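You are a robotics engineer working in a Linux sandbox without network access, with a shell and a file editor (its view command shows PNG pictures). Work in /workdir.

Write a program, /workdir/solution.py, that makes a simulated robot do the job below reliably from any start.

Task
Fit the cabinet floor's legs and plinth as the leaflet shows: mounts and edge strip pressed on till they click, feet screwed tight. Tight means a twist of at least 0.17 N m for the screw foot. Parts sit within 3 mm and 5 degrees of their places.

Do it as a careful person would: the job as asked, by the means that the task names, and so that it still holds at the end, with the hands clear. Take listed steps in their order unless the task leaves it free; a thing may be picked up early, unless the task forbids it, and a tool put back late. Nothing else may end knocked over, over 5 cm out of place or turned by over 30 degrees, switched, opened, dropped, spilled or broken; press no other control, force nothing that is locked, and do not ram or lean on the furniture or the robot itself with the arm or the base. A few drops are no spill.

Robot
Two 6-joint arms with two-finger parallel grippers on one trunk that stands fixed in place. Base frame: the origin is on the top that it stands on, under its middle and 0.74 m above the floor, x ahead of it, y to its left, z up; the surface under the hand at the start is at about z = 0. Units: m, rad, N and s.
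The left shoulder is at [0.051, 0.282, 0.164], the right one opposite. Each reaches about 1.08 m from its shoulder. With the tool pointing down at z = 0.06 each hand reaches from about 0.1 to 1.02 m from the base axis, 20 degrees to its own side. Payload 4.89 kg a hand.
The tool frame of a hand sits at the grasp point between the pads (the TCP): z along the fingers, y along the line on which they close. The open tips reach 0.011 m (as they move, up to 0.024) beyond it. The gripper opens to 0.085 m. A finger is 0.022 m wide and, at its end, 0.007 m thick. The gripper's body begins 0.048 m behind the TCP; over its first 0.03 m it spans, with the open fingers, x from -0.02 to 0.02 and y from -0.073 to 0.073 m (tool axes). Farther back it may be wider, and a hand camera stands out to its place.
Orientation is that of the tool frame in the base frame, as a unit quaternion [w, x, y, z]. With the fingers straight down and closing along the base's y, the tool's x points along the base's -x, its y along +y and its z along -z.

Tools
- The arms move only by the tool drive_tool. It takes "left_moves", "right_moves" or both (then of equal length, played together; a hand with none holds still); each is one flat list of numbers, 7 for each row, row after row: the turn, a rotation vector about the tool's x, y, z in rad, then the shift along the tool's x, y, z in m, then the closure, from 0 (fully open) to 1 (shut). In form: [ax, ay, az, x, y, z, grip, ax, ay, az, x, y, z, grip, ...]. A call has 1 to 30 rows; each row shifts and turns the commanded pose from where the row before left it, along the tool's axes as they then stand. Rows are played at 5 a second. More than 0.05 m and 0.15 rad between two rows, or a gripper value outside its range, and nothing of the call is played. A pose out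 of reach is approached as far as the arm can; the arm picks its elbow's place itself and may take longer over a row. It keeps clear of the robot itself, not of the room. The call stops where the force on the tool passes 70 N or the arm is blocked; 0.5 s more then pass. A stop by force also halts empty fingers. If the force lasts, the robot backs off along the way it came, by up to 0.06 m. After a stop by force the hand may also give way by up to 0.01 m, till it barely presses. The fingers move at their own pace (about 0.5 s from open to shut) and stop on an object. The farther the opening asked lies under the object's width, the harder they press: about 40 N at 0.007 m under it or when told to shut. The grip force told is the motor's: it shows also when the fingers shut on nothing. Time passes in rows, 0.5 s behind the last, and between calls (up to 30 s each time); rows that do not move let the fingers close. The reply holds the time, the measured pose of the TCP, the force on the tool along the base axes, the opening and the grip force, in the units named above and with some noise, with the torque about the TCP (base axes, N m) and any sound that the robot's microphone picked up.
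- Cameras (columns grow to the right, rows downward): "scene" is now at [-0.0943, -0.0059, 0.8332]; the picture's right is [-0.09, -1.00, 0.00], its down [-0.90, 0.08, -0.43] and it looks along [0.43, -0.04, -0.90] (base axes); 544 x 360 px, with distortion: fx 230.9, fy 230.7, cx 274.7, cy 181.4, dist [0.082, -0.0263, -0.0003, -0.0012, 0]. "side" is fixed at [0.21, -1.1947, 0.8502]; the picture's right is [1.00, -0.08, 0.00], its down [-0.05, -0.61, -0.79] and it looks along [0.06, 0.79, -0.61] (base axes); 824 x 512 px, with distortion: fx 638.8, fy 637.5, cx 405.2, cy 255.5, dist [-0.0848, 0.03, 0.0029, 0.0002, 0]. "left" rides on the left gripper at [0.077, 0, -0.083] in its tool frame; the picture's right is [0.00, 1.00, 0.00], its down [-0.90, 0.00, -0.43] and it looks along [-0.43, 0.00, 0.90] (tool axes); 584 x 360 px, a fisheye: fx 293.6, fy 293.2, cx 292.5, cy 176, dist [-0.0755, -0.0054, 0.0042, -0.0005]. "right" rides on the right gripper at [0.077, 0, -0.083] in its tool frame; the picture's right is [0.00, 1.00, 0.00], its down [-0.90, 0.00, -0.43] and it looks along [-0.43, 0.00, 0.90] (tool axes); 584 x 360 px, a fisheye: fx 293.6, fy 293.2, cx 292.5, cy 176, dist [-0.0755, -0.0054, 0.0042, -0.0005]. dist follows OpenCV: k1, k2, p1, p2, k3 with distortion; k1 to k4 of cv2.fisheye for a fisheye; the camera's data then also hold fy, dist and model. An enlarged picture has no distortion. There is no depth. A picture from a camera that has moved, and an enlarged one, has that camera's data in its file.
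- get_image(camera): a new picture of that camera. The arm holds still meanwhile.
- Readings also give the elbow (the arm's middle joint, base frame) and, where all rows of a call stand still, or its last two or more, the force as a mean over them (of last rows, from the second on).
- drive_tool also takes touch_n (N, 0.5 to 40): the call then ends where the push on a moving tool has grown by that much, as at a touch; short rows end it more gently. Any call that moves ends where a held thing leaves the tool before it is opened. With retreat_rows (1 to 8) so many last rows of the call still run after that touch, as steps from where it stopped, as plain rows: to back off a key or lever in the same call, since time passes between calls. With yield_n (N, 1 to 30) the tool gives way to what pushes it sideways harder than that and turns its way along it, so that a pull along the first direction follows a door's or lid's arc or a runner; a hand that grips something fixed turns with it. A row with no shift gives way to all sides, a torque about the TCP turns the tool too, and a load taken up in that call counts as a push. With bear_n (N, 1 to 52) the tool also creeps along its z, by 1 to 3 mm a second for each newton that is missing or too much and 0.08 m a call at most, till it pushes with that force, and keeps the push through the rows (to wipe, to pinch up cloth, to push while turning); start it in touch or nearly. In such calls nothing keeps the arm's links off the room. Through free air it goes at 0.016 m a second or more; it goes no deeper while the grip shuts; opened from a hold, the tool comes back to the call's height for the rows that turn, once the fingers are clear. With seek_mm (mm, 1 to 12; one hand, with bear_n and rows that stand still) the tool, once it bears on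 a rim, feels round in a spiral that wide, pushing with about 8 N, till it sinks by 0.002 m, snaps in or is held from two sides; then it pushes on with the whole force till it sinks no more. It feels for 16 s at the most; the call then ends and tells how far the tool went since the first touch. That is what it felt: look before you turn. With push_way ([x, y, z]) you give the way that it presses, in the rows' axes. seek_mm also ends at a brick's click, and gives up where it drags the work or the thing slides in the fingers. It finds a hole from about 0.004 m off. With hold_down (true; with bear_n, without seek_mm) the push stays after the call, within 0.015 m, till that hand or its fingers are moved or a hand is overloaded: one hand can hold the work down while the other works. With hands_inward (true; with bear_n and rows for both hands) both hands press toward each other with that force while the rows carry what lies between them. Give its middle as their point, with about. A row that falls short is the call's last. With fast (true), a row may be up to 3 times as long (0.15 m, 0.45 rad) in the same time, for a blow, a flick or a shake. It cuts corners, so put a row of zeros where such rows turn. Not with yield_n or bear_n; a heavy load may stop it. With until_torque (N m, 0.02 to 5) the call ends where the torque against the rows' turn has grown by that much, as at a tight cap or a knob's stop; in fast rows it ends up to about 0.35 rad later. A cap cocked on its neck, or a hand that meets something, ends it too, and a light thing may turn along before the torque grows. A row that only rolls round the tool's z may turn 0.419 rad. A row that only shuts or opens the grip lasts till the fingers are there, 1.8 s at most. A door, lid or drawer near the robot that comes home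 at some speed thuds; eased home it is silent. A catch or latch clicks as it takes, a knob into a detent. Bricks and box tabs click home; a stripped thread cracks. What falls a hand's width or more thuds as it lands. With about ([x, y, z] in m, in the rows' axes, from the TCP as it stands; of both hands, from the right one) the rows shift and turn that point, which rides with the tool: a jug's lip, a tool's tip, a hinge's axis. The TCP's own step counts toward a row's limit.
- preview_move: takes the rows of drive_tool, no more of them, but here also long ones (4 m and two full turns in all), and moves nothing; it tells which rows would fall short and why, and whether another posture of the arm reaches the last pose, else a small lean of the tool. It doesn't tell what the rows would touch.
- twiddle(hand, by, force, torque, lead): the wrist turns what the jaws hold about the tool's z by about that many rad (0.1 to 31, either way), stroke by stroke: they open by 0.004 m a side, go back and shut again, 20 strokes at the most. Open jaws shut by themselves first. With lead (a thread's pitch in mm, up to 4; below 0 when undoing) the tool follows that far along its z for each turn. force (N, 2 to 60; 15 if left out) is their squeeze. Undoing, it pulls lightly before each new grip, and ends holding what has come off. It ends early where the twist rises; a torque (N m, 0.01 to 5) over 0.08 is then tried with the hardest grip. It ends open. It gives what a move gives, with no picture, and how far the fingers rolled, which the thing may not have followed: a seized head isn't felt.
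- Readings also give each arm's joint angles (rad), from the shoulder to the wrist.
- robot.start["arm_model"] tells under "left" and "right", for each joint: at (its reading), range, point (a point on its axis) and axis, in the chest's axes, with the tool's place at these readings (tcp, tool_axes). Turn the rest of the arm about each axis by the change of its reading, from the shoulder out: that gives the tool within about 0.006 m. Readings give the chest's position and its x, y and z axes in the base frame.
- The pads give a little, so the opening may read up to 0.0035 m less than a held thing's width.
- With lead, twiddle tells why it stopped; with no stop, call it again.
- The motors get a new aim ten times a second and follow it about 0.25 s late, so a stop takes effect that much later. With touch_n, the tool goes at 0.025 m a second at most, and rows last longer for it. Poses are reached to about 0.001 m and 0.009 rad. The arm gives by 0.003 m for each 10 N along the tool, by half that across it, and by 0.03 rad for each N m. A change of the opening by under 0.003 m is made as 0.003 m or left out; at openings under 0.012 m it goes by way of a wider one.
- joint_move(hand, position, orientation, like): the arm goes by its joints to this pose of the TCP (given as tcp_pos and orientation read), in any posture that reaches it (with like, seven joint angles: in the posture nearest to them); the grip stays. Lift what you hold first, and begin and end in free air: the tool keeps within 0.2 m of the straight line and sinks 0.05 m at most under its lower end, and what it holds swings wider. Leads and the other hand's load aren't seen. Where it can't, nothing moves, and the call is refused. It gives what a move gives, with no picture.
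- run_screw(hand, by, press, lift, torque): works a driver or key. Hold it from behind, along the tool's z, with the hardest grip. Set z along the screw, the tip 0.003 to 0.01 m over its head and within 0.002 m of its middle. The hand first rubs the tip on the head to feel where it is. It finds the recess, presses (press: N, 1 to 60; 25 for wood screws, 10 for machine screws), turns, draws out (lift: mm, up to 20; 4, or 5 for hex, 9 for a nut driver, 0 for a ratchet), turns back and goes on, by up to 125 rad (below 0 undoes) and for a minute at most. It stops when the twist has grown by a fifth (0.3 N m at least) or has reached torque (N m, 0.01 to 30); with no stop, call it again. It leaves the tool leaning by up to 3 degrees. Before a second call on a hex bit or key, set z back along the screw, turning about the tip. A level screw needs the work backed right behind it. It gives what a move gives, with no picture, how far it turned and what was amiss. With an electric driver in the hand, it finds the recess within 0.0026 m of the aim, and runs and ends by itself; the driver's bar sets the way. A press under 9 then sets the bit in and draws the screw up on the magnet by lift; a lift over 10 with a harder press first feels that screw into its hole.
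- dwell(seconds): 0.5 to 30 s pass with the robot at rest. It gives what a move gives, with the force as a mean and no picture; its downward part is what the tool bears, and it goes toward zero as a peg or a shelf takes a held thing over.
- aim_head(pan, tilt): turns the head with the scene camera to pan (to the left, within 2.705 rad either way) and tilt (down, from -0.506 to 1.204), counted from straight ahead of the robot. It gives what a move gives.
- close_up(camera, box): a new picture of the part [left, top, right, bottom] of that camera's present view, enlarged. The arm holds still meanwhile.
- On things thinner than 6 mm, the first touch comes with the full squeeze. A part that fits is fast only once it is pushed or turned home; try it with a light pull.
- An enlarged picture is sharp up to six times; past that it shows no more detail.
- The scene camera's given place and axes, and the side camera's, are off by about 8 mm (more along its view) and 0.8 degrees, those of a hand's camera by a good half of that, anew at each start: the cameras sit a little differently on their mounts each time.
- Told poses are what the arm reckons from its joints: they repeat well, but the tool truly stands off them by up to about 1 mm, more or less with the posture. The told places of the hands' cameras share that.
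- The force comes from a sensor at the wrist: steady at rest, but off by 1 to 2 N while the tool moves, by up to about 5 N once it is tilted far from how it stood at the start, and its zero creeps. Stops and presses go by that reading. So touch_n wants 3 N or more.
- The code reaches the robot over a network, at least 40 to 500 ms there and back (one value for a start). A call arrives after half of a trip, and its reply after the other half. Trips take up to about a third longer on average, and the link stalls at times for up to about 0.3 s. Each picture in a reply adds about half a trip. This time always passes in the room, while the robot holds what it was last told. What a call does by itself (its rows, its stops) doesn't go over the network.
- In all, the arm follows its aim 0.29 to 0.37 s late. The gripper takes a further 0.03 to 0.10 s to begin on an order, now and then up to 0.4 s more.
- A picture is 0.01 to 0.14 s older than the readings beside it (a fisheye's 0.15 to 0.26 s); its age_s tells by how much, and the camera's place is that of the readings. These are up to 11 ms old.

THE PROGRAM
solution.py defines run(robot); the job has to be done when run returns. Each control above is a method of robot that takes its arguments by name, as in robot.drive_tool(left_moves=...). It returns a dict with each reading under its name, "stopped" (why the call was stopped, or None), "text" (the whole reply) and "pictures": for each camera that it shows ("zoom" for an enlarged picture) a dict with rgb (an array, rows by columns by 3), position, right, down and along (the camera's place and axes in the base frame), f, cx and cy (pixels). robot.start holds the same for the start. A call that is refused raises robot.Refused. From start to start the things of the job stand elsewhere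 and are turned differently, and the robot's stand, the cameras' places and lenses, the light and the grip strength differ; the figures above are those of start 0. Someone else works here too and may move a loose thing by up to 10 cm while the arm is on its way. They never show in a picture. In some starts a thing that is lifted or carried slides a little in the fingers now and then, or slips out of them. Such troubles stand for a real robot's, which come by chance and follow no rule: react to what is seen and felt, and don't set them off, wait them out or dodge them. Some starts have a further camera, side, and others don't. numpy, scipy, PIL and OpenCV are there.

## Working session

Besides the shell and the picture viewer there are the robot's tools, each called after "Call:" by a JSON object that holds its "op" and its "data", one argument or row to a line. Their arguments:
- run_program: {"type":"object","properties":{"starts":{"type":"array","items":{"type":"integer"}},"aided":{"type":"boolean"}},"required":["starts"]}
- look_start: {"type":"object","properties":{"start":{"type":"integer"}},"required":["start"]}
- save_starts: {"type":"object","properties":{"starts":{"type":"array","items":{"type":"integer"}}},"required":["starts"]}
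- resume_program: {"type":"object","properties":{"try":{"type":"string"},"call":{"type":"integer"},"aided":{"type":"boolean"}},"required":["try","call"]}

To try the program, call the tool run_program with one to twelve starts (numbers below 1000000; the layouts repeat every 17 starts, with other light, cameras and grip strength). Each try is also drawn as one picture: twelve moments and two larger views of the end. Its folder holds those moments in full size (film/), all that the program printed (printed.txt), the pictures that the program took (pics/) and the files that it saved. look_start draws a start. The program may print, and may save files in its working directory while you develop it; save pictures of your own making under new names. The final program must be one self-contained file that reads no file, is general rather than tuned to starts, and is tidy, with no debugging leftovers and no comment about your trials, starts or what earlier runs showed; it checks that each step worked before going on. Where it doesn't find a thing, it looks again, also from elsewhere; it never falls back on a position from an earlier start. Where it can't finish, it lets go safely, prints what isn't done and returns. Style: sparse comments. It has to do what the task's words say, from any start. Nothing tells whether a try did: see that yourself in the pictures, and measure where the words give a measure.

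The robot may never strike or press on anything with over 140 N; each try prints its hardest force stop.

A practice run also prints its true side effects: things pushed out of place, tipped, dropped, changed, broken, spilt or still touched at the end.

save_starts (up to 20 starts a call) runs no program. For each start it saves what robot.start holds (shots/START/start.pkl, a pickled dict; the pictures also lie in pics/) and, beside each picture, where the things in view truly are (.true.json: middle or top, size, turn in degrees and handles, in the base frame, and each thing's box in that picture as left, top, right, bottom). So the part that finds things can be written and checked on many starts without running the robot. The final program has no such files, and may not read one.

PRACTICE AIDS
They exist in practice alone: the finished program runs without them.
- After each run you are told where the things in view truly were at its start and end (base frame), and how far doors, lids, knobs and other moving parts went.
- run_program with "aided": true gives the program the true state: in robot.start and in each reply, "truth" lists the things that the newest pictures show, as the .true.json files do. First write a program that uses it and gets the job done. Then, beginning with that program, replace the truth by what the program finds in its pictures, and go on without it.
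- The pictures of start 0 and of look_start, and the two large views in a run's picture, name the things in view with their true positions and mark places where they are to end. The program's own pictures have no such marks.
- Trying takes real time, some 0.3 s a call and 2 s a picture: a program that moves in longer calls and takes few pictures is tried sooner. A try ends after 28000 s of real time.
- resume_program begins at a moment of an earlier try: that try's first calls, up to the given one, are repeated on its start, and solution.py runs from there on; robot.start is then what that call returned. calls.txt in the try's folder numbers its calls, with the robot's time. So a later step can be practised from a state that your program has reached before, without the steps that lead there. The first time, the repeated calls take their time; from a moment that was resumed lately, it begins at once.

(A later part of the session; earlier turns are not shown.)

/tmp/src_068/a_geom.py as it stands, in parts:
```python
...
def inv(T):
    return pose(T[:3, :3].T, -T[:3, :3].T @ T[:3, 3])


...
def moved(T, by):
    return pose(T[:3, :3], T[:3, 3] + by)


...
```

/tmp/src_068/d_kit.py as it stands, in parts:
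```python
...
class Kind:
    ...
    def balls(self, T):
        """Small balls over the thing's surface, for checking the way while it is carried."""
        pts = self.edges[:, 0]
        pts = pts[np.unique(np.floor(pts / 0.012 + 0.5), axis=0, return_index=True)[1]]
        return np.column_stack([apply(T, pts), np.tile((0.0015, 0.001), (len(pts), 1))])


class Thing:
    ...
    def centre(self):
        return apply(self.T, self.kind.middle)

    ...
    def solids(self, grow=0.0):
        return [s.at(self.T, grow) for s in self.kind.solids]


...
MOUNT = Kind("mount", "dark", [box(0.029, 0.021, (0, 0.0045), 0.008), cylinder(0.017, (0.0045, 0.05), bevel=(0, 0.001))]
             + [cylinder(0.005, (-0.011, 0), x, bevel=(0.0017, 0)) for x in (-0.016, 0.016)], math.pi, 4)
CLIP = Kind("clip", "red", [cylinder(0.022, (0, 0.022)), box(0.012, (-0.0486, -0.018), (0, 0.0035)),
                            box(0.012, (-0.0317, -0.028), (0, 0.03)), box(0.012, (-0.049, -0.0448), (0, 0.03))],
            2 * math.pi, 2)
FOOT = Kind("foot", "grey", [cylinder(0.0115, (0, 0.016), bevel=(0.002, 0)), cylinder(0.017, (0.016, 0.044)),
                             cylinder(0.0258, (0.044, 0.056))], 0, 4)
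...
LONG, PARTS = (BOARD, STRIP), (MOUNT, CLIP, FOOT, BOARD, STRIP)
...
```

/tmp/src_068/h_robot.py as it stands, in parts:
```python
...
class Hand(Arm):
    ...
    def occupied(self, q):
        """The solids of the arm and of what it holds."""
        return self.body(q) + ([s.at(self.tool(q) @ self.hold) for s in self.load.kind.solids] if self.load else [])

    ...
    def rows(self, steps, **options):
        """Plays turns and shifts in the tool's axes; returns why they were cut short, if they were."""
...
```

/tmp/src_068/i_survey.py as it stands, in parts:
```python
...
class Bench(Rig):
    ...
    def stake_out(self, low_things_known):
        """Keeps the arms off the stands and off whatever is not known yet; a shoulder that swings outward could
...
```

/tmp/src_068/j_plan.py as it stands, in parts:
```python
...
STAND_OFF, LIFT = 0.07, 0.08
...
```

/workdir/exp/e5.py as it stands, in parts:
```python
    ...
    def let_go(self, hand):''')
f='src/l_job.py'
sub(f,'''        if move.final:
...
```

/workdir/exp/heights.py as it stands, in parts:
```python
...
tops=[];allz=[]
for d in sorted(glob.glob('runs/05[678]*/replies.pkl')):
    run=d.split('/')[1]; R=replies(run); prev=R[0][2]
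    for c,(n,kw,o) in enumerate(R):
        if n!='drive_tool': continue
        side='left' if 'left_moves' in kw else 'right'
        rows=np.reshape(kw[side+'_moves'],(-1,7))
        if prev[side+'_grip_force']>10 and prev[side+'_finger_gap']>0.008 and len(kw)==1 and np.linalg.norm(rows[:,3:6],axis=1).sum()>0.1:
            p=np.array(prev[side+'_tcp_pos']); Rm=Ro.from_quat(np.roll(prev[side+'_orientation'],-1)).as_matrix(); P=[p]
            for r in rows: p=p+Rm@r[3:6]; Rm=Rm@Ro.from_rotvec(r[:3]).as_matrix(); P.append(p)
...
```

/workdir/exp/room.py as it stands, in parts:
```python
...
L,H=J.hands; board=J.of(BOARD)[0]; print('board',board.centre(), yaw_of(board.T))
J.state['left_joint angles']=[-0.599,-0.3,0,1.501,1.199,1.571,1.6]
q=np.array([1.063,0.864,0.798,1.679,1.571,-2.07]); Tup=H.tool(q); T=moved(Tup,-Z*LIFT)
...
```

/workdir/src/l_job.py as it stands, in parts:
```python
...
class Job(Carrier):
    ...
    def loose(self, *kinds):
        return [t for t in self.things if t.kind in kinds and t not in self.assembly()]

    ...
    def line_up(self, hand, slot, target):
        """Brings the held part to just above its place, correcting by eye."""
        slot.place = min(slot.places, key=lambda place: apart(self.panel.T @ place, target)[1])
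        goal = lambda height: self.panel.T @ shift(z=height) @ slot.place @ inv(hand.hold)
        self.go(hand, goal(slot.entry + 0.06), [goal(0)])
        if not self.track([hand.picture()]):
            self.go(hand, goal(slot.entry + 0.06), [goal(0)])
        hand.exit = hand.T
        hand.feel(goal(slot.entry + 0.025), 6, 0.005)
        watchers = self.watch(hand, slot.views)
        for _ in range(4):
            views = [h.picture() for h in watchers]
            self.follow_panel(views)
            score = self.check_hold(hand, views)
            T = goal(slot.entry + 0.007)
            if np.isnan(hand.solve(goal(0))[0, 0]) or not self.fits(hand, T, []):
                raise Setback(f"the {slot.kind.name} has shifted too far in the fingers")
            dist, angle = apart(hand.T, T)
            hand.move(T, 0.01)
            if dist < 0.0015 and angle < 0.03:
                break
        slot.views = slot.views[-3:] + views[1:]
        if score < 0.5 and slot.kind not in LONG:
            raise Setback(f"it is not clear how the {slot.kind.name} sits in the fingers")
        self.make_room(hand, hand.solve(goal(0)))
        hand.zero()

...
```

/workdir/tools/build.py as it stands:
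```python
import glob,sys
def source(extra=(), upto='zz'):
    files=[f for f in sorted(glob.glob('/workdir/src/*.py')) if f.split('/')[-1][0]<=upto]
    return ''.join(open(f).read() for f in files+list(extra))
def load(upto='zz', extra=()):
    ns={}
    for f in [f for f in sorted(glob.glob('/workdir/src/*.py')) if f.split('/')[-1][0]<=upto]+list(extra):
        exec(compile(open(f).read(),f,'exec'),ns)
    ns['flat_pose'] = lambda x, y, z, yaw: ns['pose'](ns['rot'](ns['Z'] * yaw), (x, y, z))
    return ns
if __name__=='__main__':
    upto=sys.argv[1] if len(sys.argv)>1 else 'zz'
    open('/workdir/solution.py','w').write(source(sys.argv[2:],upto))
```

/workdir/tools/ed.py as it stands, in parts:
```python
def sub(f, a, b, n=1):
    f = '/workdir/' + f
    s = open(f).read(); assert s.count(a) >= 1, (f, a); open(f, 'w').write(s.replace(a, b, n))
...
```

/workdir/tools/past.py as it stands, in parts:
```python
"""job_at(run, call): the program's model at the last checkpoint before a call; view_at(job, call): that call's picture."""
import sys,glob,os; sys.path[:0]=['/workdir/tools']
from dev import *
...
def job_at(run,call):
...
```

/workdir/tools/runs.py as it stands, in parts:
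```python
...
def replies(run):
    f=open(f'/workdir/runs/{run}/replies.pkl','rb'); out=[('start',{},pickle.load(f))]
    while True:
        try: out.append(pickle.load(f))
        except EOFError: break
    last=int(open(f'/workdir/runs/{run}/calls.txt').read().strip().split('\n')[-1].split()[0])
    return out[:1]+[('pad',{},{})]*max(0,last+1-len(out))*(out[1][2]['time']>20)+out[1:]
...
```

```bash
cd /workdir && python - <<'E'
import sys; sys.path.insert(0,'/workdir/tools')
from ed import sub
sub('src/l_job.py', "if score < 0.5 and slot.kind not in LONG", "if score < 0.45 and slot.kind not in LONG")
E
rm -rf /tmp/src_078 && cp -r src /tmp/src_078
cat > exp/u5.py <<'E'
import sys,time; sys.path[:0]=['/workdir/tools']
from past import *
import ast
np.set_printoptions(precision=2,suppress=True,linewidth=170)
cases=[]
for d in sorted(glob.glob('runs/05[678]*/replies.pkl')):
    run=d.split('/')[1]; R=replies(run); prev=R[0][2]; last=0
    for c,(n,kw,o) in enumerate(R):
        if n!='drive_tool': continue
        side='left' if 'left_moves' in kw else 'right'; rows=np.reshape(kw[side+'_moves'],(-1,7))
        if prev[side+'_grip_force']>10 and prev[side+'_finger_gap']>0.02 and len(kw)==1 and np.linalg.norm(rows[:,3:6],axis=1).sum()>0.1 and prev[side+'_tcp_pos'][2]<0.16 and not o['stopped']:
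            e=c+1 if len(rows)==30 and R[c+1][0]=='drive_tool' and side+'_moves' in R[c+1][1] and np.abs(rows[-1,:6]).sum()>0 else c
            cases.append((run,last,e,side))
        prev=o; last=c
rng=np.random.default_rng(1); out=[]; job={}
for run,c0,c1,side in sorted(cases[i] for i in rng.permutation(len(cases))[:170]):
    s=job_at(run,c0); h=s.hands[side=='right']; s.stake_out(True); a=h.q; b=np.delete(np.array(s.R[c1][2][side+'_joint angles']),2)
    T=h.T; near=min(s.loose(MOUNT,CLIP,FOOT),key=lambda t:np.linalg.norm((t.centre()-T[:3,3])[:2]),default=None)
    if near is None or np.linalg.norm((near.centre()-T[:3,3])[:2])>0.05: continue
    h.load,h.hold=near,inv(T)@moved(near.T,Z*LIFT); solids=s.solids(h)+h.other.occupied(h.other.q)
    out.append((run,c0,side,a,b,[(o.T,o.half,o.corner,o.grow) for o in solids],h.balls(),s.R[0][2]))
pickle.dump(out,open('exp/carries.pkl','wb')); print(len(out))
E
OMP_NUM_THREADS=1 python exp/u5.py
```

```text
100
```

```bash
cd /workdir && diff -rq src /tmp/src_078; python tools/build.py && wc solution.py && OMP_NUM_THREADS=1 timeout 500 python exp/smoke.py 15 2>&1 | tail -15; diff /tmp/final_068.py solution.py
```

```text
  2420  15503 123752 solution.py
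m True 157/1s | m True 232/4s | m True 296/2s | m True 357/3s | c True 399/1s | c True 460/2s | f True 571/3s | f True 682/2s | f True 794/2s | f True 910/1s | b True 947/1s | s True 1300/2s | end 1305.6000000000815
512,513c512,514
<         glare = (rgb[..., 0] > 246) & (yellow > -0.1) & (red < 0)
<         red[glare], bench = 0, bench | glare[2::4, 2::4]
---
>         clipped, warm = rgb[..., 0] > 246, yellow > -0.1
>         bench |= (clipped & warm & (red < 0))[2::4, 2::4]
>         red[clipped] = np.maximum(red, 0.7 * yellow * ~warm)[clipped]
1770c1771
<         slips = [(angle, drop, 0.1 + 0.15 * bool(angle) + 14 * abs(drop))
---
>         slips = [(angle, drop * down, 0.1 + 0.15 * bool(angle) + 14 * abs(drop))
1771a1773,1774
>         if thing.kind not in LONG and len(views) > 1:
>             slips += [(angle, out * Z, 0.18) for angle in (0.5, -0.5) for out in (0, 0.008, 0.017)]
1773,1774c1776,1777
<         for angle, drop, doubt in [(0, 0, 0)] + slips:
<             trial = Thing(thing.kind, T @ pose(rot(Y * angle), drop * down) @ hand.hold)
---
>         for angle, slide, doubt in [(0, 0 * Z, 0)] + slips:
>             trial = Thing(thing.kind, T @ pose(rot(Y * angle), slide) @ hand.hold)
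2005c2008
<             self.check_hold(hand, views)
---
>             score = self.check_hold(hand, views)
2013a2017,2018
>         if score < 0.45 and slot.kind not in LONG:
>             raise Setback(f"it is not clear how the {slot.kind.name} sits in the fingers")
```

Call:
{"op": "run_program", "data": {
  "starts": [220,221,222,223,224,225,226,227,228,229,230,231]
}}

```text
start 220: the program ran to its end; ended at 1069 s after 528 calls; force stops 0; side effects: none; picture: runs/078_start220/film.png
truly, at the start (base frame, m): cabinet floor panel middle [0.287, 0.015, 0.012], turned -2.0 degrees; plinth clip middle [0.493, 0.343, 0.015], turned -178.0 degrees; plinth clip middle [0.632, -0.239, 0.015], turned 61.0 degrees; plinth board middle [0.34, 0.26, 0.047], turned 0.0 degrees; leg mount middle [0.186, 0.388, 0.02], turned 122.0 degrees; screw foot middle [0.202, 0.504, 0.028], turned 99.0 degrees; leg mount middle [0.507, -0.243, 0.02], turned -50.0 degrees; screw foot middle [0.255, -0.384, 0.028], turned 47.0 degrees; leg mount middle [0.261, 0.177, 0.023], turned -82.0 degrees; screw foot middle [0.345, 0.425, 0.036], turned -90.0 degrees; leg mount middle [0.15, -0.184, 0.028], turned -155.0 degrees; screw foot middle [0.146, -0.266, 0.028], turned 165.0 degrees; plinth edge strip middle [0.276, -0.155, 0.008], turned -2.0 degrees; taped screw carton middle [0.71, -0.5, 0.03], turned -98.0 degrees; leaflet middle [0.617, 0.066, 0.133], turned -91.0 degrees
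truly, at the end (base frame, m): cabinet floor panel middle [0.287, 0.014, 0.012], turned -1.0 degrees; plinth clip middle [0.181, -0.051, 0.041], turned -2.0 degrees; plinth clip middle [0.391, -0.055, 0.041], turned -2.0 degrees; plinth board middle [0.285, -0.077, 0.069], turned -1.0 degrees; leg mount middle [0.183, 0.068, 0.041], turned -2.0 degrees; screw foot middle [0.183, 0.068, 0.083], turned -3.0 degrees; leg mount middle [0.393, 0.064, 0.041], turned -2.0 degrees; screw foot middle [0.181, -0.036, 0.083], turned 72.0 degrees; leg mount middle [0.181, -0.036, 0.041], turned -2.0 degrees; screw foot middle [0.393, 0.064, 0.083], turned -152.0 degrees; leg mount middle [0.391, -0.04, 0.041], turned -2.0 degrees; screw foot middle [0.391, -0.04, 0.083], turned -153.0 degrees; plinth edge strip middle [0.285, -0.078, 0.103], turned -1.0 degrees
All parts are fitted.

start 221: the program ran to its end; ended at 939 s after 489 calls; force stops 0; side effects: none; picture: runs/078_start221/film.png
truly, at the start (base frame, m): cabinet floor panel middle [0.275, -0.049, 0.012], turned -8.0 degrees; plinth clip middle [0.429, 0.306, 0.015], turned -164.0 degrees; plinth clip middle [0.437, -0.383, 0.015], turned -164.0 degrees; plinth board middle [0.34, 0.16, 0.047], turned 0.0 degrees; leg mount middle [0.503, 0.247, 0.02], turned -124.0 degrees; screw foot middle [0.469, 0.4, 0.028], turned 24.0 degrees; leg mount middle [0.172, -0.38, 0.02], turned -93.0 degrees; screw foot middle [0.369, -0.521, 0.028], turned 119.0 degrees; leg mount middle [0.226, 0.416, 0.02], turned -164.0 degrees; screw foot middle [0.329, 0.388, 0.028], turned 80.0 degrees; leg mount middle [0.399, -0.238, 0.032], turned 7.0 degrees; screw foot middle [0.223, -0.479, 0.028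], turned 49.0 degrees; plinth edge strip middle [0.272, -0.261, 0.008], turned -170.0 degrees; leaflet middle [0.638, -0.111, 0.133], turned -95.0 degrees; taped screw carton middle [0.71, -0.6, 0.03], turned -98.0 degrees
truly, at the end (base frame, m): cabinet floor panel middle [0.274, -0.05, 0.012], turned -8.0 degrees; plinth clip middle [0.161, -0.101, 0.041], turned -8.0 degrees; plinth clip middle [0.368, -0.132, 0.041], turned -9.0 degrees; plinth board middle [0.262, -0.141, 0.069], turned -8.0 degrees; leg mount middle [0.386, -0.014, 0.041], turned 171.0 degrees; screw foot middle [0.386, -0.014, 0.083], turned -27.0 degrees; leg mount middle [0.163, -0.086, 0.041], turned 171.0 degrees; screw foot middle [0.178, 0.017, 0.083], turned -123.0 degrees; leg mount middle [0.178, 0.017, 0.041], turned 171.0 degrees; screw foot middle [0.371, -0.117, 0.083], turned 16.0 degrees; leg mount middle [0.371, -0.117, 0.041], turned 171.0 degrees; screw foot middle [0.163, -0.086, 0.083], turned 125.0 degrees; plinth edge strip middle [0.262, -0.141, 0.103], turned -8.0 degrees
All parts are fitted.

start 222: the program ran to its end; ended at 1190 s after 591 calls; force stops 0; side effects: none; picture: runs/078_start222/film.png
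truly, at the start (base frame, m): cabinet floor panel middle [0.228, -0.171, 0.012], turned -13.0 degrees; plinth clip middle [0.479, 0.163, 0.015], turned 53.0 degrees; plinth clip middle [0.513, -0.504, 0.015], turned -83.0 degrees; plinth board middle [0.34, 0.06, 0.047], turned 0.0 degrees; leg mount middle [0.344, 0.301, 0.02], turned 1.0 degrees; screw foot middle [0.108, 0.225, 0.028], turned 17.0 degrees; leg mount middle [0.298, -0.362, 0.02], turned 89.0 degrees; screw foot middle [0.192, -0.579, 0.028], turned 51.0 degrees; leg mount middle [0.444, 0.28, 0.02], turned -171.0 degrees; screw foot middle [0.196, 0.158, 0.028], turned 142.0 degrees; leg mount middle [0.195, -0.359, 0.02], turned -73.0 degrees; screw foot middle [0.343, -0.594, 0.028], turned 52.0 degrees; plinth edge strip middle [0.488, -0.268, 0.008], turned -92.0 degrees; leaflet middle [0.633, -0.103, 0.133], turned -89.0 degrees
truly, at the end (base frame, m): cabinet floor panel middle [0.23, -0.171, 0.012], turned -14.0 degrees; plinth clip middle [0.315, -0.261, 0.041], turned -14.0 degrees; plinth clip middle [0.112, -0.211, 0.041], turned -14.0 degrees; plinth board middle [0.208, -0.26, 0.069], turned -14.0 degrees; leg mount middle [0.319, -0.246, 0.041], turned -15.0 degrees; screw foot middle [0.319, -0.246, 0.083], turned -47.0 degrees; leg mount middle [0.14, -0.096, 0.041], turned -14.0 degrees; screw foot middle [0.115, -0.197, 0.083], turned 28.0 degrees; leg mount middle [0.344, -0.145, 0.041], turned -15.0 degrees; screw foot middle [0.344, -0.145, 0.083], turned 110.0 degrees; leg mount middle [0.115, -0.197, 0.041], turned -14.0 degrees; screw foot middle [0.14, -0.096, 0.083], turned 173.0 degrees; plinth edge strip middle [0.208, -0.26, 0.103], turned 166.0 degrees
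Setback: a clip is not where it was
All parts are fitted.

start 223: the program ran to its end; ended at 1154 s after 515 calls; force stops 0; side effects: none; picture: runs/078_start223/film.png
truly, at the start (base frame, m): cabinet floor panel middle [0.199, 0.16, 0.012], turned -84.0 degrees; plinth clip middle [0.546, 0.557, 0.015], turned 31.0 degrees; plinth clip middle [0.51, -0.227, 0.015], turned 22.0 degrees; plinth board middle [0.34, 0.36, 0.047], turned 0.0 degrees; leg mount middle [0.387, 0.245, 0.023], turned -96.0 degrees; screw foot middle [0.403, 0.472, 0.028], turned 117.0 degrees; leg mount middle [0.145, -0.176, 0.02], turned -82.0 degrees; screw foot middle [0.229, -0.292, 0.028], turned -164.0 degrees; leg mount middle [0.174, 0.549, 0.02], turned 49.0 degrees; screw foot middle [0.472, 0.297, 0.028], turned 107.0 degrees; leg mount middle [0.438, 0.102, 0.023], turned -3.0 degrees; screw foot middle [0.34, -0.335, 0.028], turned -26.0 degrees; plinth edge strip middle [0.351, -0.07, 0.008], turned -2.0 degrees; leaflet middle [0.629, 0.091, 0.133], turned -93.0 degrees
truly, at the end (base frame, m): cabinet floor panel middle [0.277, 0.167, 0.012], turned -85.0 degrees; plinth clip middle [0.201, 0.265, 0.041], turned -85.0 degrees; plinth clip middle [0.22, 0.056, 0.041], turned -85.0 degrees; plinth board middle [0.186, 0.157, 0.069], turned -85.0 degrees; leg mount middle [0.339, 0.067, 0.041], turned -85.0 degrees; screw foot middle [0.339, 0.067, 0.083], turned 56.0 degrees; leg mount middle [0.236, 0.057, 0.041], turned -86.0 degrees; screw foot middle [0.216, 0.266, 0.083], turned -97.0 degrees; leg mount middle [0.216, 0.266, 0.041], turned -85.0 degrees; screw foot middle [0.236, 0.057, 0.083], turned 68.0 degrees; leg mount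 middle [0.319, 0.276, 0.041], turned -86.0 degrees; screw foot middle [0.319, 0.276, 0.083], turned 30.0 degrees; plinth edge strip middle [0.186, 0.157, 0.103], turned -85.0 degrees
Setback: a clip is not where it was
All parts are fitted.

start 224: the program ran to its end; ended at 1140 s after 515 calls; force stops 0; side effects: none; picture: runs/078_start224/film.png
truly, at the start (base frame, m): cabinet floor panel middle [0.33, -0.15, 0.012], turned -90.0 degrees; plinth clip middle [0.301, 0.325, 0.015], turned -139.0 degrees; plinth clip middle [0.465, -0.544, 0.015], turned 109.0 degrees; plinth board middle [0.34, 0.06, 0.047], turned 0.0 degrees; leg mount middle [0.51, 0.215, 0.02], turned 164.0 degrees; screw foot middle [0.158, 0.271, 0.028], turned 123.0 degrees; leg mount middle [0.204, -0.392, 0.02], turned 107.0 degrees; screw foot middle [0.192, -0.505, 0.028], turned 116.0 degrees; leg mount middle [0.172, 0.176, 0.02], turned 108.0 degrees; screw foot middle [0.421, 0.327, 0.028], turned 90.0 degrees; leg mount middle [0.504, -0.415, 0.02], turned 149.0 degrees; screw foot middle [0.31, -0.657, 0.028], turned 92.0 degrees; plinth edge strip middle [0.34, -0.359, 0.008], turned 0.0 degrees; leaflet middle [0.63, -0.078, 0.133], turned -93.0 degrees; taped screw carton middle [0.71, -0.7, 0.03], turned -98.0 degrees
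truly, at the end (base frame, m): cabinet floor panel middle [0.329, -0.149, 0.012], turned -90.0 degrees; plinth clip middle [0.262, -0.254, 0.041], turned -91.0 degrees; plinth clip middle [0.262, -0.044, 0.041], turned -90.0 degrees; plinth board middle [0.237, -0.148, 0.069], turned -90.0 degrees; leg mount middle [0.381, -0.044, 0.041], turned 89.0 degrees; screw foot middle [0.277, -0.044, 0.083], turned 114.0 degrees; leg mount middle [0.381, -0.254, 0.041], turned 89.0 degrees; screw foot middle [0.277, -0.254, 0.083], turned -118.0 degrees; leg mount middle [0.277, -0.044, 0.041], turned 90.0 degrees; screw foot middle [0.381, -0.254, 0.083], turned 54.0 degrees; leg mount middle [0.277, -0.254, 0.041], turned -91.0 degrees; screw foot middle [0.381, -0.044, 0.083], turned -156.0 degrees; plinth edge strip middle [0.237, -0.148, 0.103], turned 90.0 degrees
All parts are fitted.

start 225: the program ran to its end; ended at 993 s after 513 calls; force stops 0; side effects: none; picture: runs/078_start225/film.png
truly, at the start (base frame, m): cabinet floor panel middle [0.283, -0.095, 0.012], turned 176.0 degrees; plinth clip middle [0.353, 0.32, 0.015], turned 179.0 degrees; plinth clip middle [0.538, -0.479, 0.015], turned -8.0 degrees; plinth board middle [0.34, 0.06, 0.047], turned 0.0 degrees; leg mount middle [0.489, 0.206, 0.02], turned -104.0 degrees; screw foot middle [0.106, 0.146, 0.028], turned -12.0 degrees; leg mount middle [0.405, -0.342, 0.027], turned -82.0 degrees; screw foot middle [0.136, -0.27, 0.028], turned -79.0 degrees; leg mount middle [0.181, 0.134, 0.02], turned 89.0 degrees; screw foot middle [0.19, 0.318, 0.028], turned 68.0 degrees; leg mount middle [0.18, -0.546, 0.02], turned -176.0 degrees; screw foot middle [0.447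, -0.624, 0.028], turned -65.0 degrees; plinth edge strip middle [0.32, -0.358, 0.008], turned -9.0 degrees; leaflet middle [0.625, -0.174, 0.133], turned -85.0 degrees; taped screw carton middle [0.71, -0.7, 0.03], turned -98.0 degrees
truly, at the end (base frame, m): cabinet floor panel middle [0.283, -0.096, 0.012], turned 175.0 degrees; plinth clip middle [0.393, -0.037, 0.041], turned 175.0 degrees; plinth clip middle [0.183, -0.021, 0.041], turned 175.0 degrees; plinth board middle [0.29, -0.005, 0.069], turned -5.0 degrees; leg mount middle [0.392, -0.052, 0.041], turned 174.0 degrees; screw foot middle [0.392, -0.052, 0.083], turned -39.0 degrees; leg mount middle [0.182, -0.036, 0.041], turned -6.0 degrees; screw foot middle [0.182, -0.036, 0.083], turned -48.0 degrees; leg mount middle [0.383, -0.156, 0.041], turned 175.0 degrees; screw foot middle [0.174, -0.139, 0.083], turned -17.0 degrees; leg mount middle [0.174, -0.139, 0.041], turned 175.0 degrees; screw foot middle [0.383, -0.156, 0.083], turned 16.0 degrees; plinth edge strip middle [0.29, -0.004, 0.103], turned -5.0 degrees
All parts are fitted.

start 226: the program ran to its end; ended at 1039 s after 520 calls; force stops 0; side effects: none; picture: runs/078_start226/film.png
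truly, at the start (base frame, m): cabinet floor panel middle [0.33, 0.05, 0.012], turned -90.0 degrees; plinth clip middle [0.514, 0.324, 0.015], turned -71.0 degrees; plinth clip middle [0.119, -0.241, 0.015], turned -26.0 degrees; plinth board middle [0.34, 0.26, 0.047], turned 0.0 degrees; leg mount middle [0.173, 0.315, 0.02], turned -17.0 degrees; screw foot middle [0.179, 0.501, 0.028], turned -106.0 degrees; leg mount middle [0.47, -0.216, 0.02], turned 149.0 degrees; screw foot middle [0.255, -0.325, 0.036], turned -90.0 degrees; leg mount middle [0.43, 0.443, 0.02], turned 128.0 degrees; screw foot middle [0.137, 0.131, 0.028], turned 163.0 degrees; leg mount middle [0.071, -0.111, 0.02], turned -34.0 degrees; screw foot middle [0.432, -0.387, 0.028], turned 64.0 degrees; plinth edge strip middle [0.261, -0.147, 0.008], turned -5.0 degrees; leaflet middle [0.628, 0.011, 0.133], turned -92.0 degrees
truly, at the end (base frame, m): cabinet floor panel middle [0.329, 0.05, 0.012], turned -90.0 degrees; plinth clip middle [0.262, 0.156, 0.041], turned -91.0 degrees; plinth clip middle [0.262, -0.055, 0.041], turned -91.0 degrees; plinth board middle [0.238, 0.052, 0.069], turned 90.0 degrees; leg mount middle [0.277, 0.156, 0.041], turned -91.0 degrees; screw foot middle [0.277, 0.156, 0.083], turned 126.0 degrees; leg mount middle [0.381, 0.155, 0.041], turned -90.0 degrees; screw foot middle [0.381, 0.155, 0.083], turned -28.0 degrees; leg mount middle [0.381, -0.055, 0.041], turned 89.0 degrees; screw foot middle [0.381, -0.055, 0.083], turned 169.0 degrees; leg mount middle [0.277, -0.055, 0.041], turned 89.0 degrees; screw foot middle [0.277, -0.055, 0.083], turned 90.0 degrees; plinth edge strip middle [0.237, 0.052, 0.103], turned -90.0 degrees
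All parts are fitted.

start 227: the simulator could not run this start; take another

start 228: the program ran to its end; ended at 1149 s after 542 calls; force stops 0; side effects: none; picture: runs/078_start228/film.png
truly, at the start (base frame, m): cabinet floor panel middle [0.31, -0.11, 0.012], turned -170.0 degrees; plinth clip middle [0.545, 0.216, 0.015], turned 54.0 degrees; plinth clip middle [0.622, -0.477, 0.015], turned -73.0 degrees; plinth board middle [0.34, 0.06, 0.047], turned 0.0 degrees; leg mount middle [0.173, 0.253, 0.02], turned -129.0 degrees; screw foot middle [0.091, 0.105, 0.028], turned 98.0 degrees; leg mount middle [0.445, -0.578, 0.02], turned -4.0 degrees; screw foot middle [0.288, -0.288, 0.031], turned 1.0 degrees; leg mount middle [0.414, 0.138, 0.02], turned -144.0 degrees; screw foot middle [0.294, 0.341, 0.028], turned -86.0 degrees; leg mount middle [0.218, -0.387, 0.027], turned -53.0 degrees; screw foot middle [0.366, -0.595, 0.028], turned 65.0 degrees; plinth edge strip middle [0.34, -0.36, 0.008], turned 0.0 degrees; leaflet middle [0.634, -0.212, 0.133], turned -93.0 degrees; taped screw carton middle [0.71, -0.7, 0.03], turned -98.0 degrees
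truly, at the end (base frame, m): cabinet floor panel middle [0.309, -0.11, 0.012], turned -170.0 degrees; plinth clip middle [0.401, -0.026, 0.041], turned -170.0 degrees; plinth clip middle [0.194, -0.061, 0.041], turned -171.0 degrees; plinth board middle [0.293, -0.019, 0.069], turned 10.0 degrees; leg mount middle [0.403, -0.041, 0.041], turned -171.0 degrees; screw foot middle [0.214, -0.179, 0.083], turned 107.0 degrees; leg mount middle [0.421, -0.143, 0.041], turned -171.0 degrees; screw foot middle [0.403, -0.041, 0.083], turned 48.0 degrees; leg mount middle [0.196, -0.076, 0.041], turned -171.0 degrees; screw foot middle [0.196, -0.076, 0.083], turned -98.0 degrees; leg mount middle [0.214, -0.179, 0.041], turned -171.0 degrees; screw foot middle [0.421, -0.143, 0.083], turned 145.0 degrees; plinth edge strip middle [0.293, -0.019, 0.103], turned 10.0 degrees
Setback: the left arm was held up (stopped in row 9 (left hand): the held thing left the tool; the commanded pose is now the measured one)
All parts are fitted.

start 229: the program ran to its end; ended at 1033 s after 498 calls; force stops 0; side effects: none; picture: runs/078_start229/film.png
truly, at the start (base frame, m): cabinet floor panel middle [0.33, -0.05, 0.012], turned -90.0 degrees; plinth clip middle [0.556, 0.286, 0.015], turned 89.0 degrees; plinth clip middle [0.575, -0.311, 0.015], turned -8.0 degrees; plinth board middle [0.34, 0.16, 0.047], turned 0.0 degrees; leg mount middle [0.308, 0.404, 0.02], turned -12.0 degrees; screw foot middle [0.185, 0.275, 0.028], turned -55.0 degrees; leg mount middle [0.4, -0.286, 0.029], turned 179.0 degrees; screw foot middle [0.034, -0.262, 0.028], turned -156.0 degrees; leg mount middle [0.167, 0.011, 0.02], turned -121.0 degrees; screw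 foot middle [0.4, 0.383, 0.028], turned 3.0 degrees; leg mount middle [0.228, -0.261, 0.031], turned -173.0 degrees; plinth edge strip middle [0.34, -0.26, 0.008], turned 0.0 degrees; leaflet middle [0.655, -0.027, 0.133], turned -92.0 degrees; taped screw carton middle [0.71, -0.6, 0.03], turned -98.0 degrees
truly, at the end (base frame, m): cabinet floor panel middle [0.329, -0.049, 0.012], turned -90.0 degrees; plinth clip middle [0.262, -0.154, 0.041], turned -91.0 degrees; plinth clip middle [0.262, 0.056, 0.041], turned -90.0 degrees; plinth board middle [0.237, -0.049, 0.069], turned -90.0 degrees; leg mount middle [0.381, -0.154, 0.041], turned -91.0 degrees; screw foot middle [0.381, 0.056, 0.083], turned -76.0 degrees; leg mount middle [0.381, 0.056, 0.041], turned -91.0 degrees; screw foot middle [0.381, -0.154, 0.083], turned -95.0 degrees; leg mount middle [0.277, 0.056, 0.041], turned 90.0 degrees; screw foot middle [0.277, 0.056, 0.083], turned 10.0 degrees; leg mount middle [0.277, -0.154, 0.041], turned -91.0 degrees; screw foot middle [0.277, -0.154, 0.083], turned 110.0 degrees; plinth edge strip middle [0.237, -0.049, 0.103], turned 90.0 degrees
All parts are fitted.

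start 230: the program ran to its end; ended at 1202 s after 547 calls; force stops 0; side effects: none; picture: runs/078_start230/film.png
truly, at the start (base frame, m): cabinet floor panel middle [0.213, -0.012, 0.012], turned -95.0 degrees; plinth clip middle [0.461, 0.332, 0.015], turned 176.0 degrees; plinth clip middle [0.406, -0.275, 0.015], turned -170.0 degrees; plinth board middle [0.34, 0.21, 0.047], turned 0.0 degrees; leg mount middle [0.285, 0.437, 0.02], turned 81.0 degrees; screw foot middle [0.359, 0.523, 0.028], turned -53.0 degrees; leg mount middle [0.484, -0.392, 0.02], turned -178.0 degrees; screw foot middle [0.249, -0.49, 0.028], turned -116.0 degrees; leg mount middle [0.345, 0.29, 0.044], turned -90.0 degrees; screw foot middle [0.606, 0.337, 0.028], turned 129.0 degrees; leg mount middle [0.451, -0.005, 0.021], turned 122.0 degrees; screw foot middle [0.411, -0.368, 0.02], turned 133.0 degrees; plinth edge strip middle [0.34, -0.21, 0.008], turned 0.0 degrees; leaflet middle [0.637, 0.03, 0.133], turned -85.0 degrees; taped screw carton middle [0.71, -0.55, 0.03], turned -98.0 degrees
truly, at the end (base frame, m): cabinet floor panel middle [0.271, -0.017, 0.012], turned -95.0 degrees; plinth clip middle [0.213, 0.094, 0.041], turned -96.0 degrees; plinth clip middle [0.194, -0.115, 0.041], turned -96.0 degrees; plinth board middle [0.18, -0.007, 0.069], turned -95.0 degrees; leg mount middle [0.209, -0.117, 0.041], turned -96.0 degrees; screw foot middle [0.209, -0.117, 0.083], turned 39.0 degrees; leg mount middle [0.228, 0.093, 0.041], turned -96.0 degrees; screw foot middle [0.313, -0.126, 0.083], turned 7.0 degrees; leg mount middle [0.332, 0.083, 0.041], turned -96.0 degrees; screw foot middle [0.332, 0.083, 0.083], turned 104.0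 degrees; leg mount middle [0.313, -0.126, 0.041], turned -96.0 degrees; screw foot middle [0.228, 0.093, 0.083], turned -44.0 degrees; plinth edge strip middle [0.179, -0.007, 0.103], turned 85.0 degrees
All parts are fitted.

start 231: the program ran to its end; ended at 1015 s after 529 calls; force stops 0; side effects: none; picture: runs/078_start231/film.png
truly, at the start (base frame, m): cabinet floor panel middle [0.349, -0.161, 0.012], turned 101.0 degrees; plinth clip middle [0.489, 0.134, 0.015], turned 62.0 degrees; plinth clip middle [0.414, -0.456, 0.015], turned 173.0 degrees; plinth board middle [0.34, 0.06, 0.047], turned 0.0 degrees; leg mount middle [0.182, -0.133, 0.02], turned 99.0 degrees; screw foot middle [0.104, 0.086, 0.028], turned -134.0 degrees; leg mount middle [0.527, -0.458, 0.02], turned 119.0 degrees; screw foot middle [0.424, -0.598, 0.028], turned -77.0 degrees; leg mount middle [0.272, 0.295, 0.02], turned 61.0 degrees; screw foot middle [0.625, 0.13, 0.028], turned 17.0 degrees; leg mount middle [0.184, -0.248, 0.02], turned 25.0 degrees; screw foot middle [0.153, -0.567, 0.028], turned -78.0 degrees; plinth edge strip middle [0.357, -0.374, 0.008], turned -6.0 degrees; leaflet middle [0.655, -0.186, 0.133], turned -91.0 degrees
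truly, at the end (base frame, m): cabinet floor panel middle [0.348, -0.16, 0.012], turned 101.0 degrees; plinth clip middle [0.394, -0.044, 0.041], turned 101.0 degrees; plinth clip middle [0.433, -0.251, 0.041], turned 101.0 degrees; plinth board middle [0.438, -0.143, 0.069], turned 101.0 degrees; leg mount middle [0.379, -0.047, 0.041], turned 101.0 degrees; screw foot middle [0.418, -0.254, 0.083], turned -123.0 degrees; leg mount middle [0.418, -0.254, 0.041], turned -80.0 degrees; screw foot middle [0.379, -0.047, 0.083], turned 7.0 degrees; leg mount middle [0.316, -0.273, 0.041], turned 100.0 degrees; screw foot middle [0.277, -0.066, 0.083], turned 35.0 degrees; leg mount middle [0.277, -0.066, 0.041], turned 100.0 degrees; screw foot middle [0.316, -0.273, 0.083], turned 98.0 degrees; plinth edge strip middle [0.438, -0.143, 0.103], turned -79.0 degrees
All parts are fitted.
```

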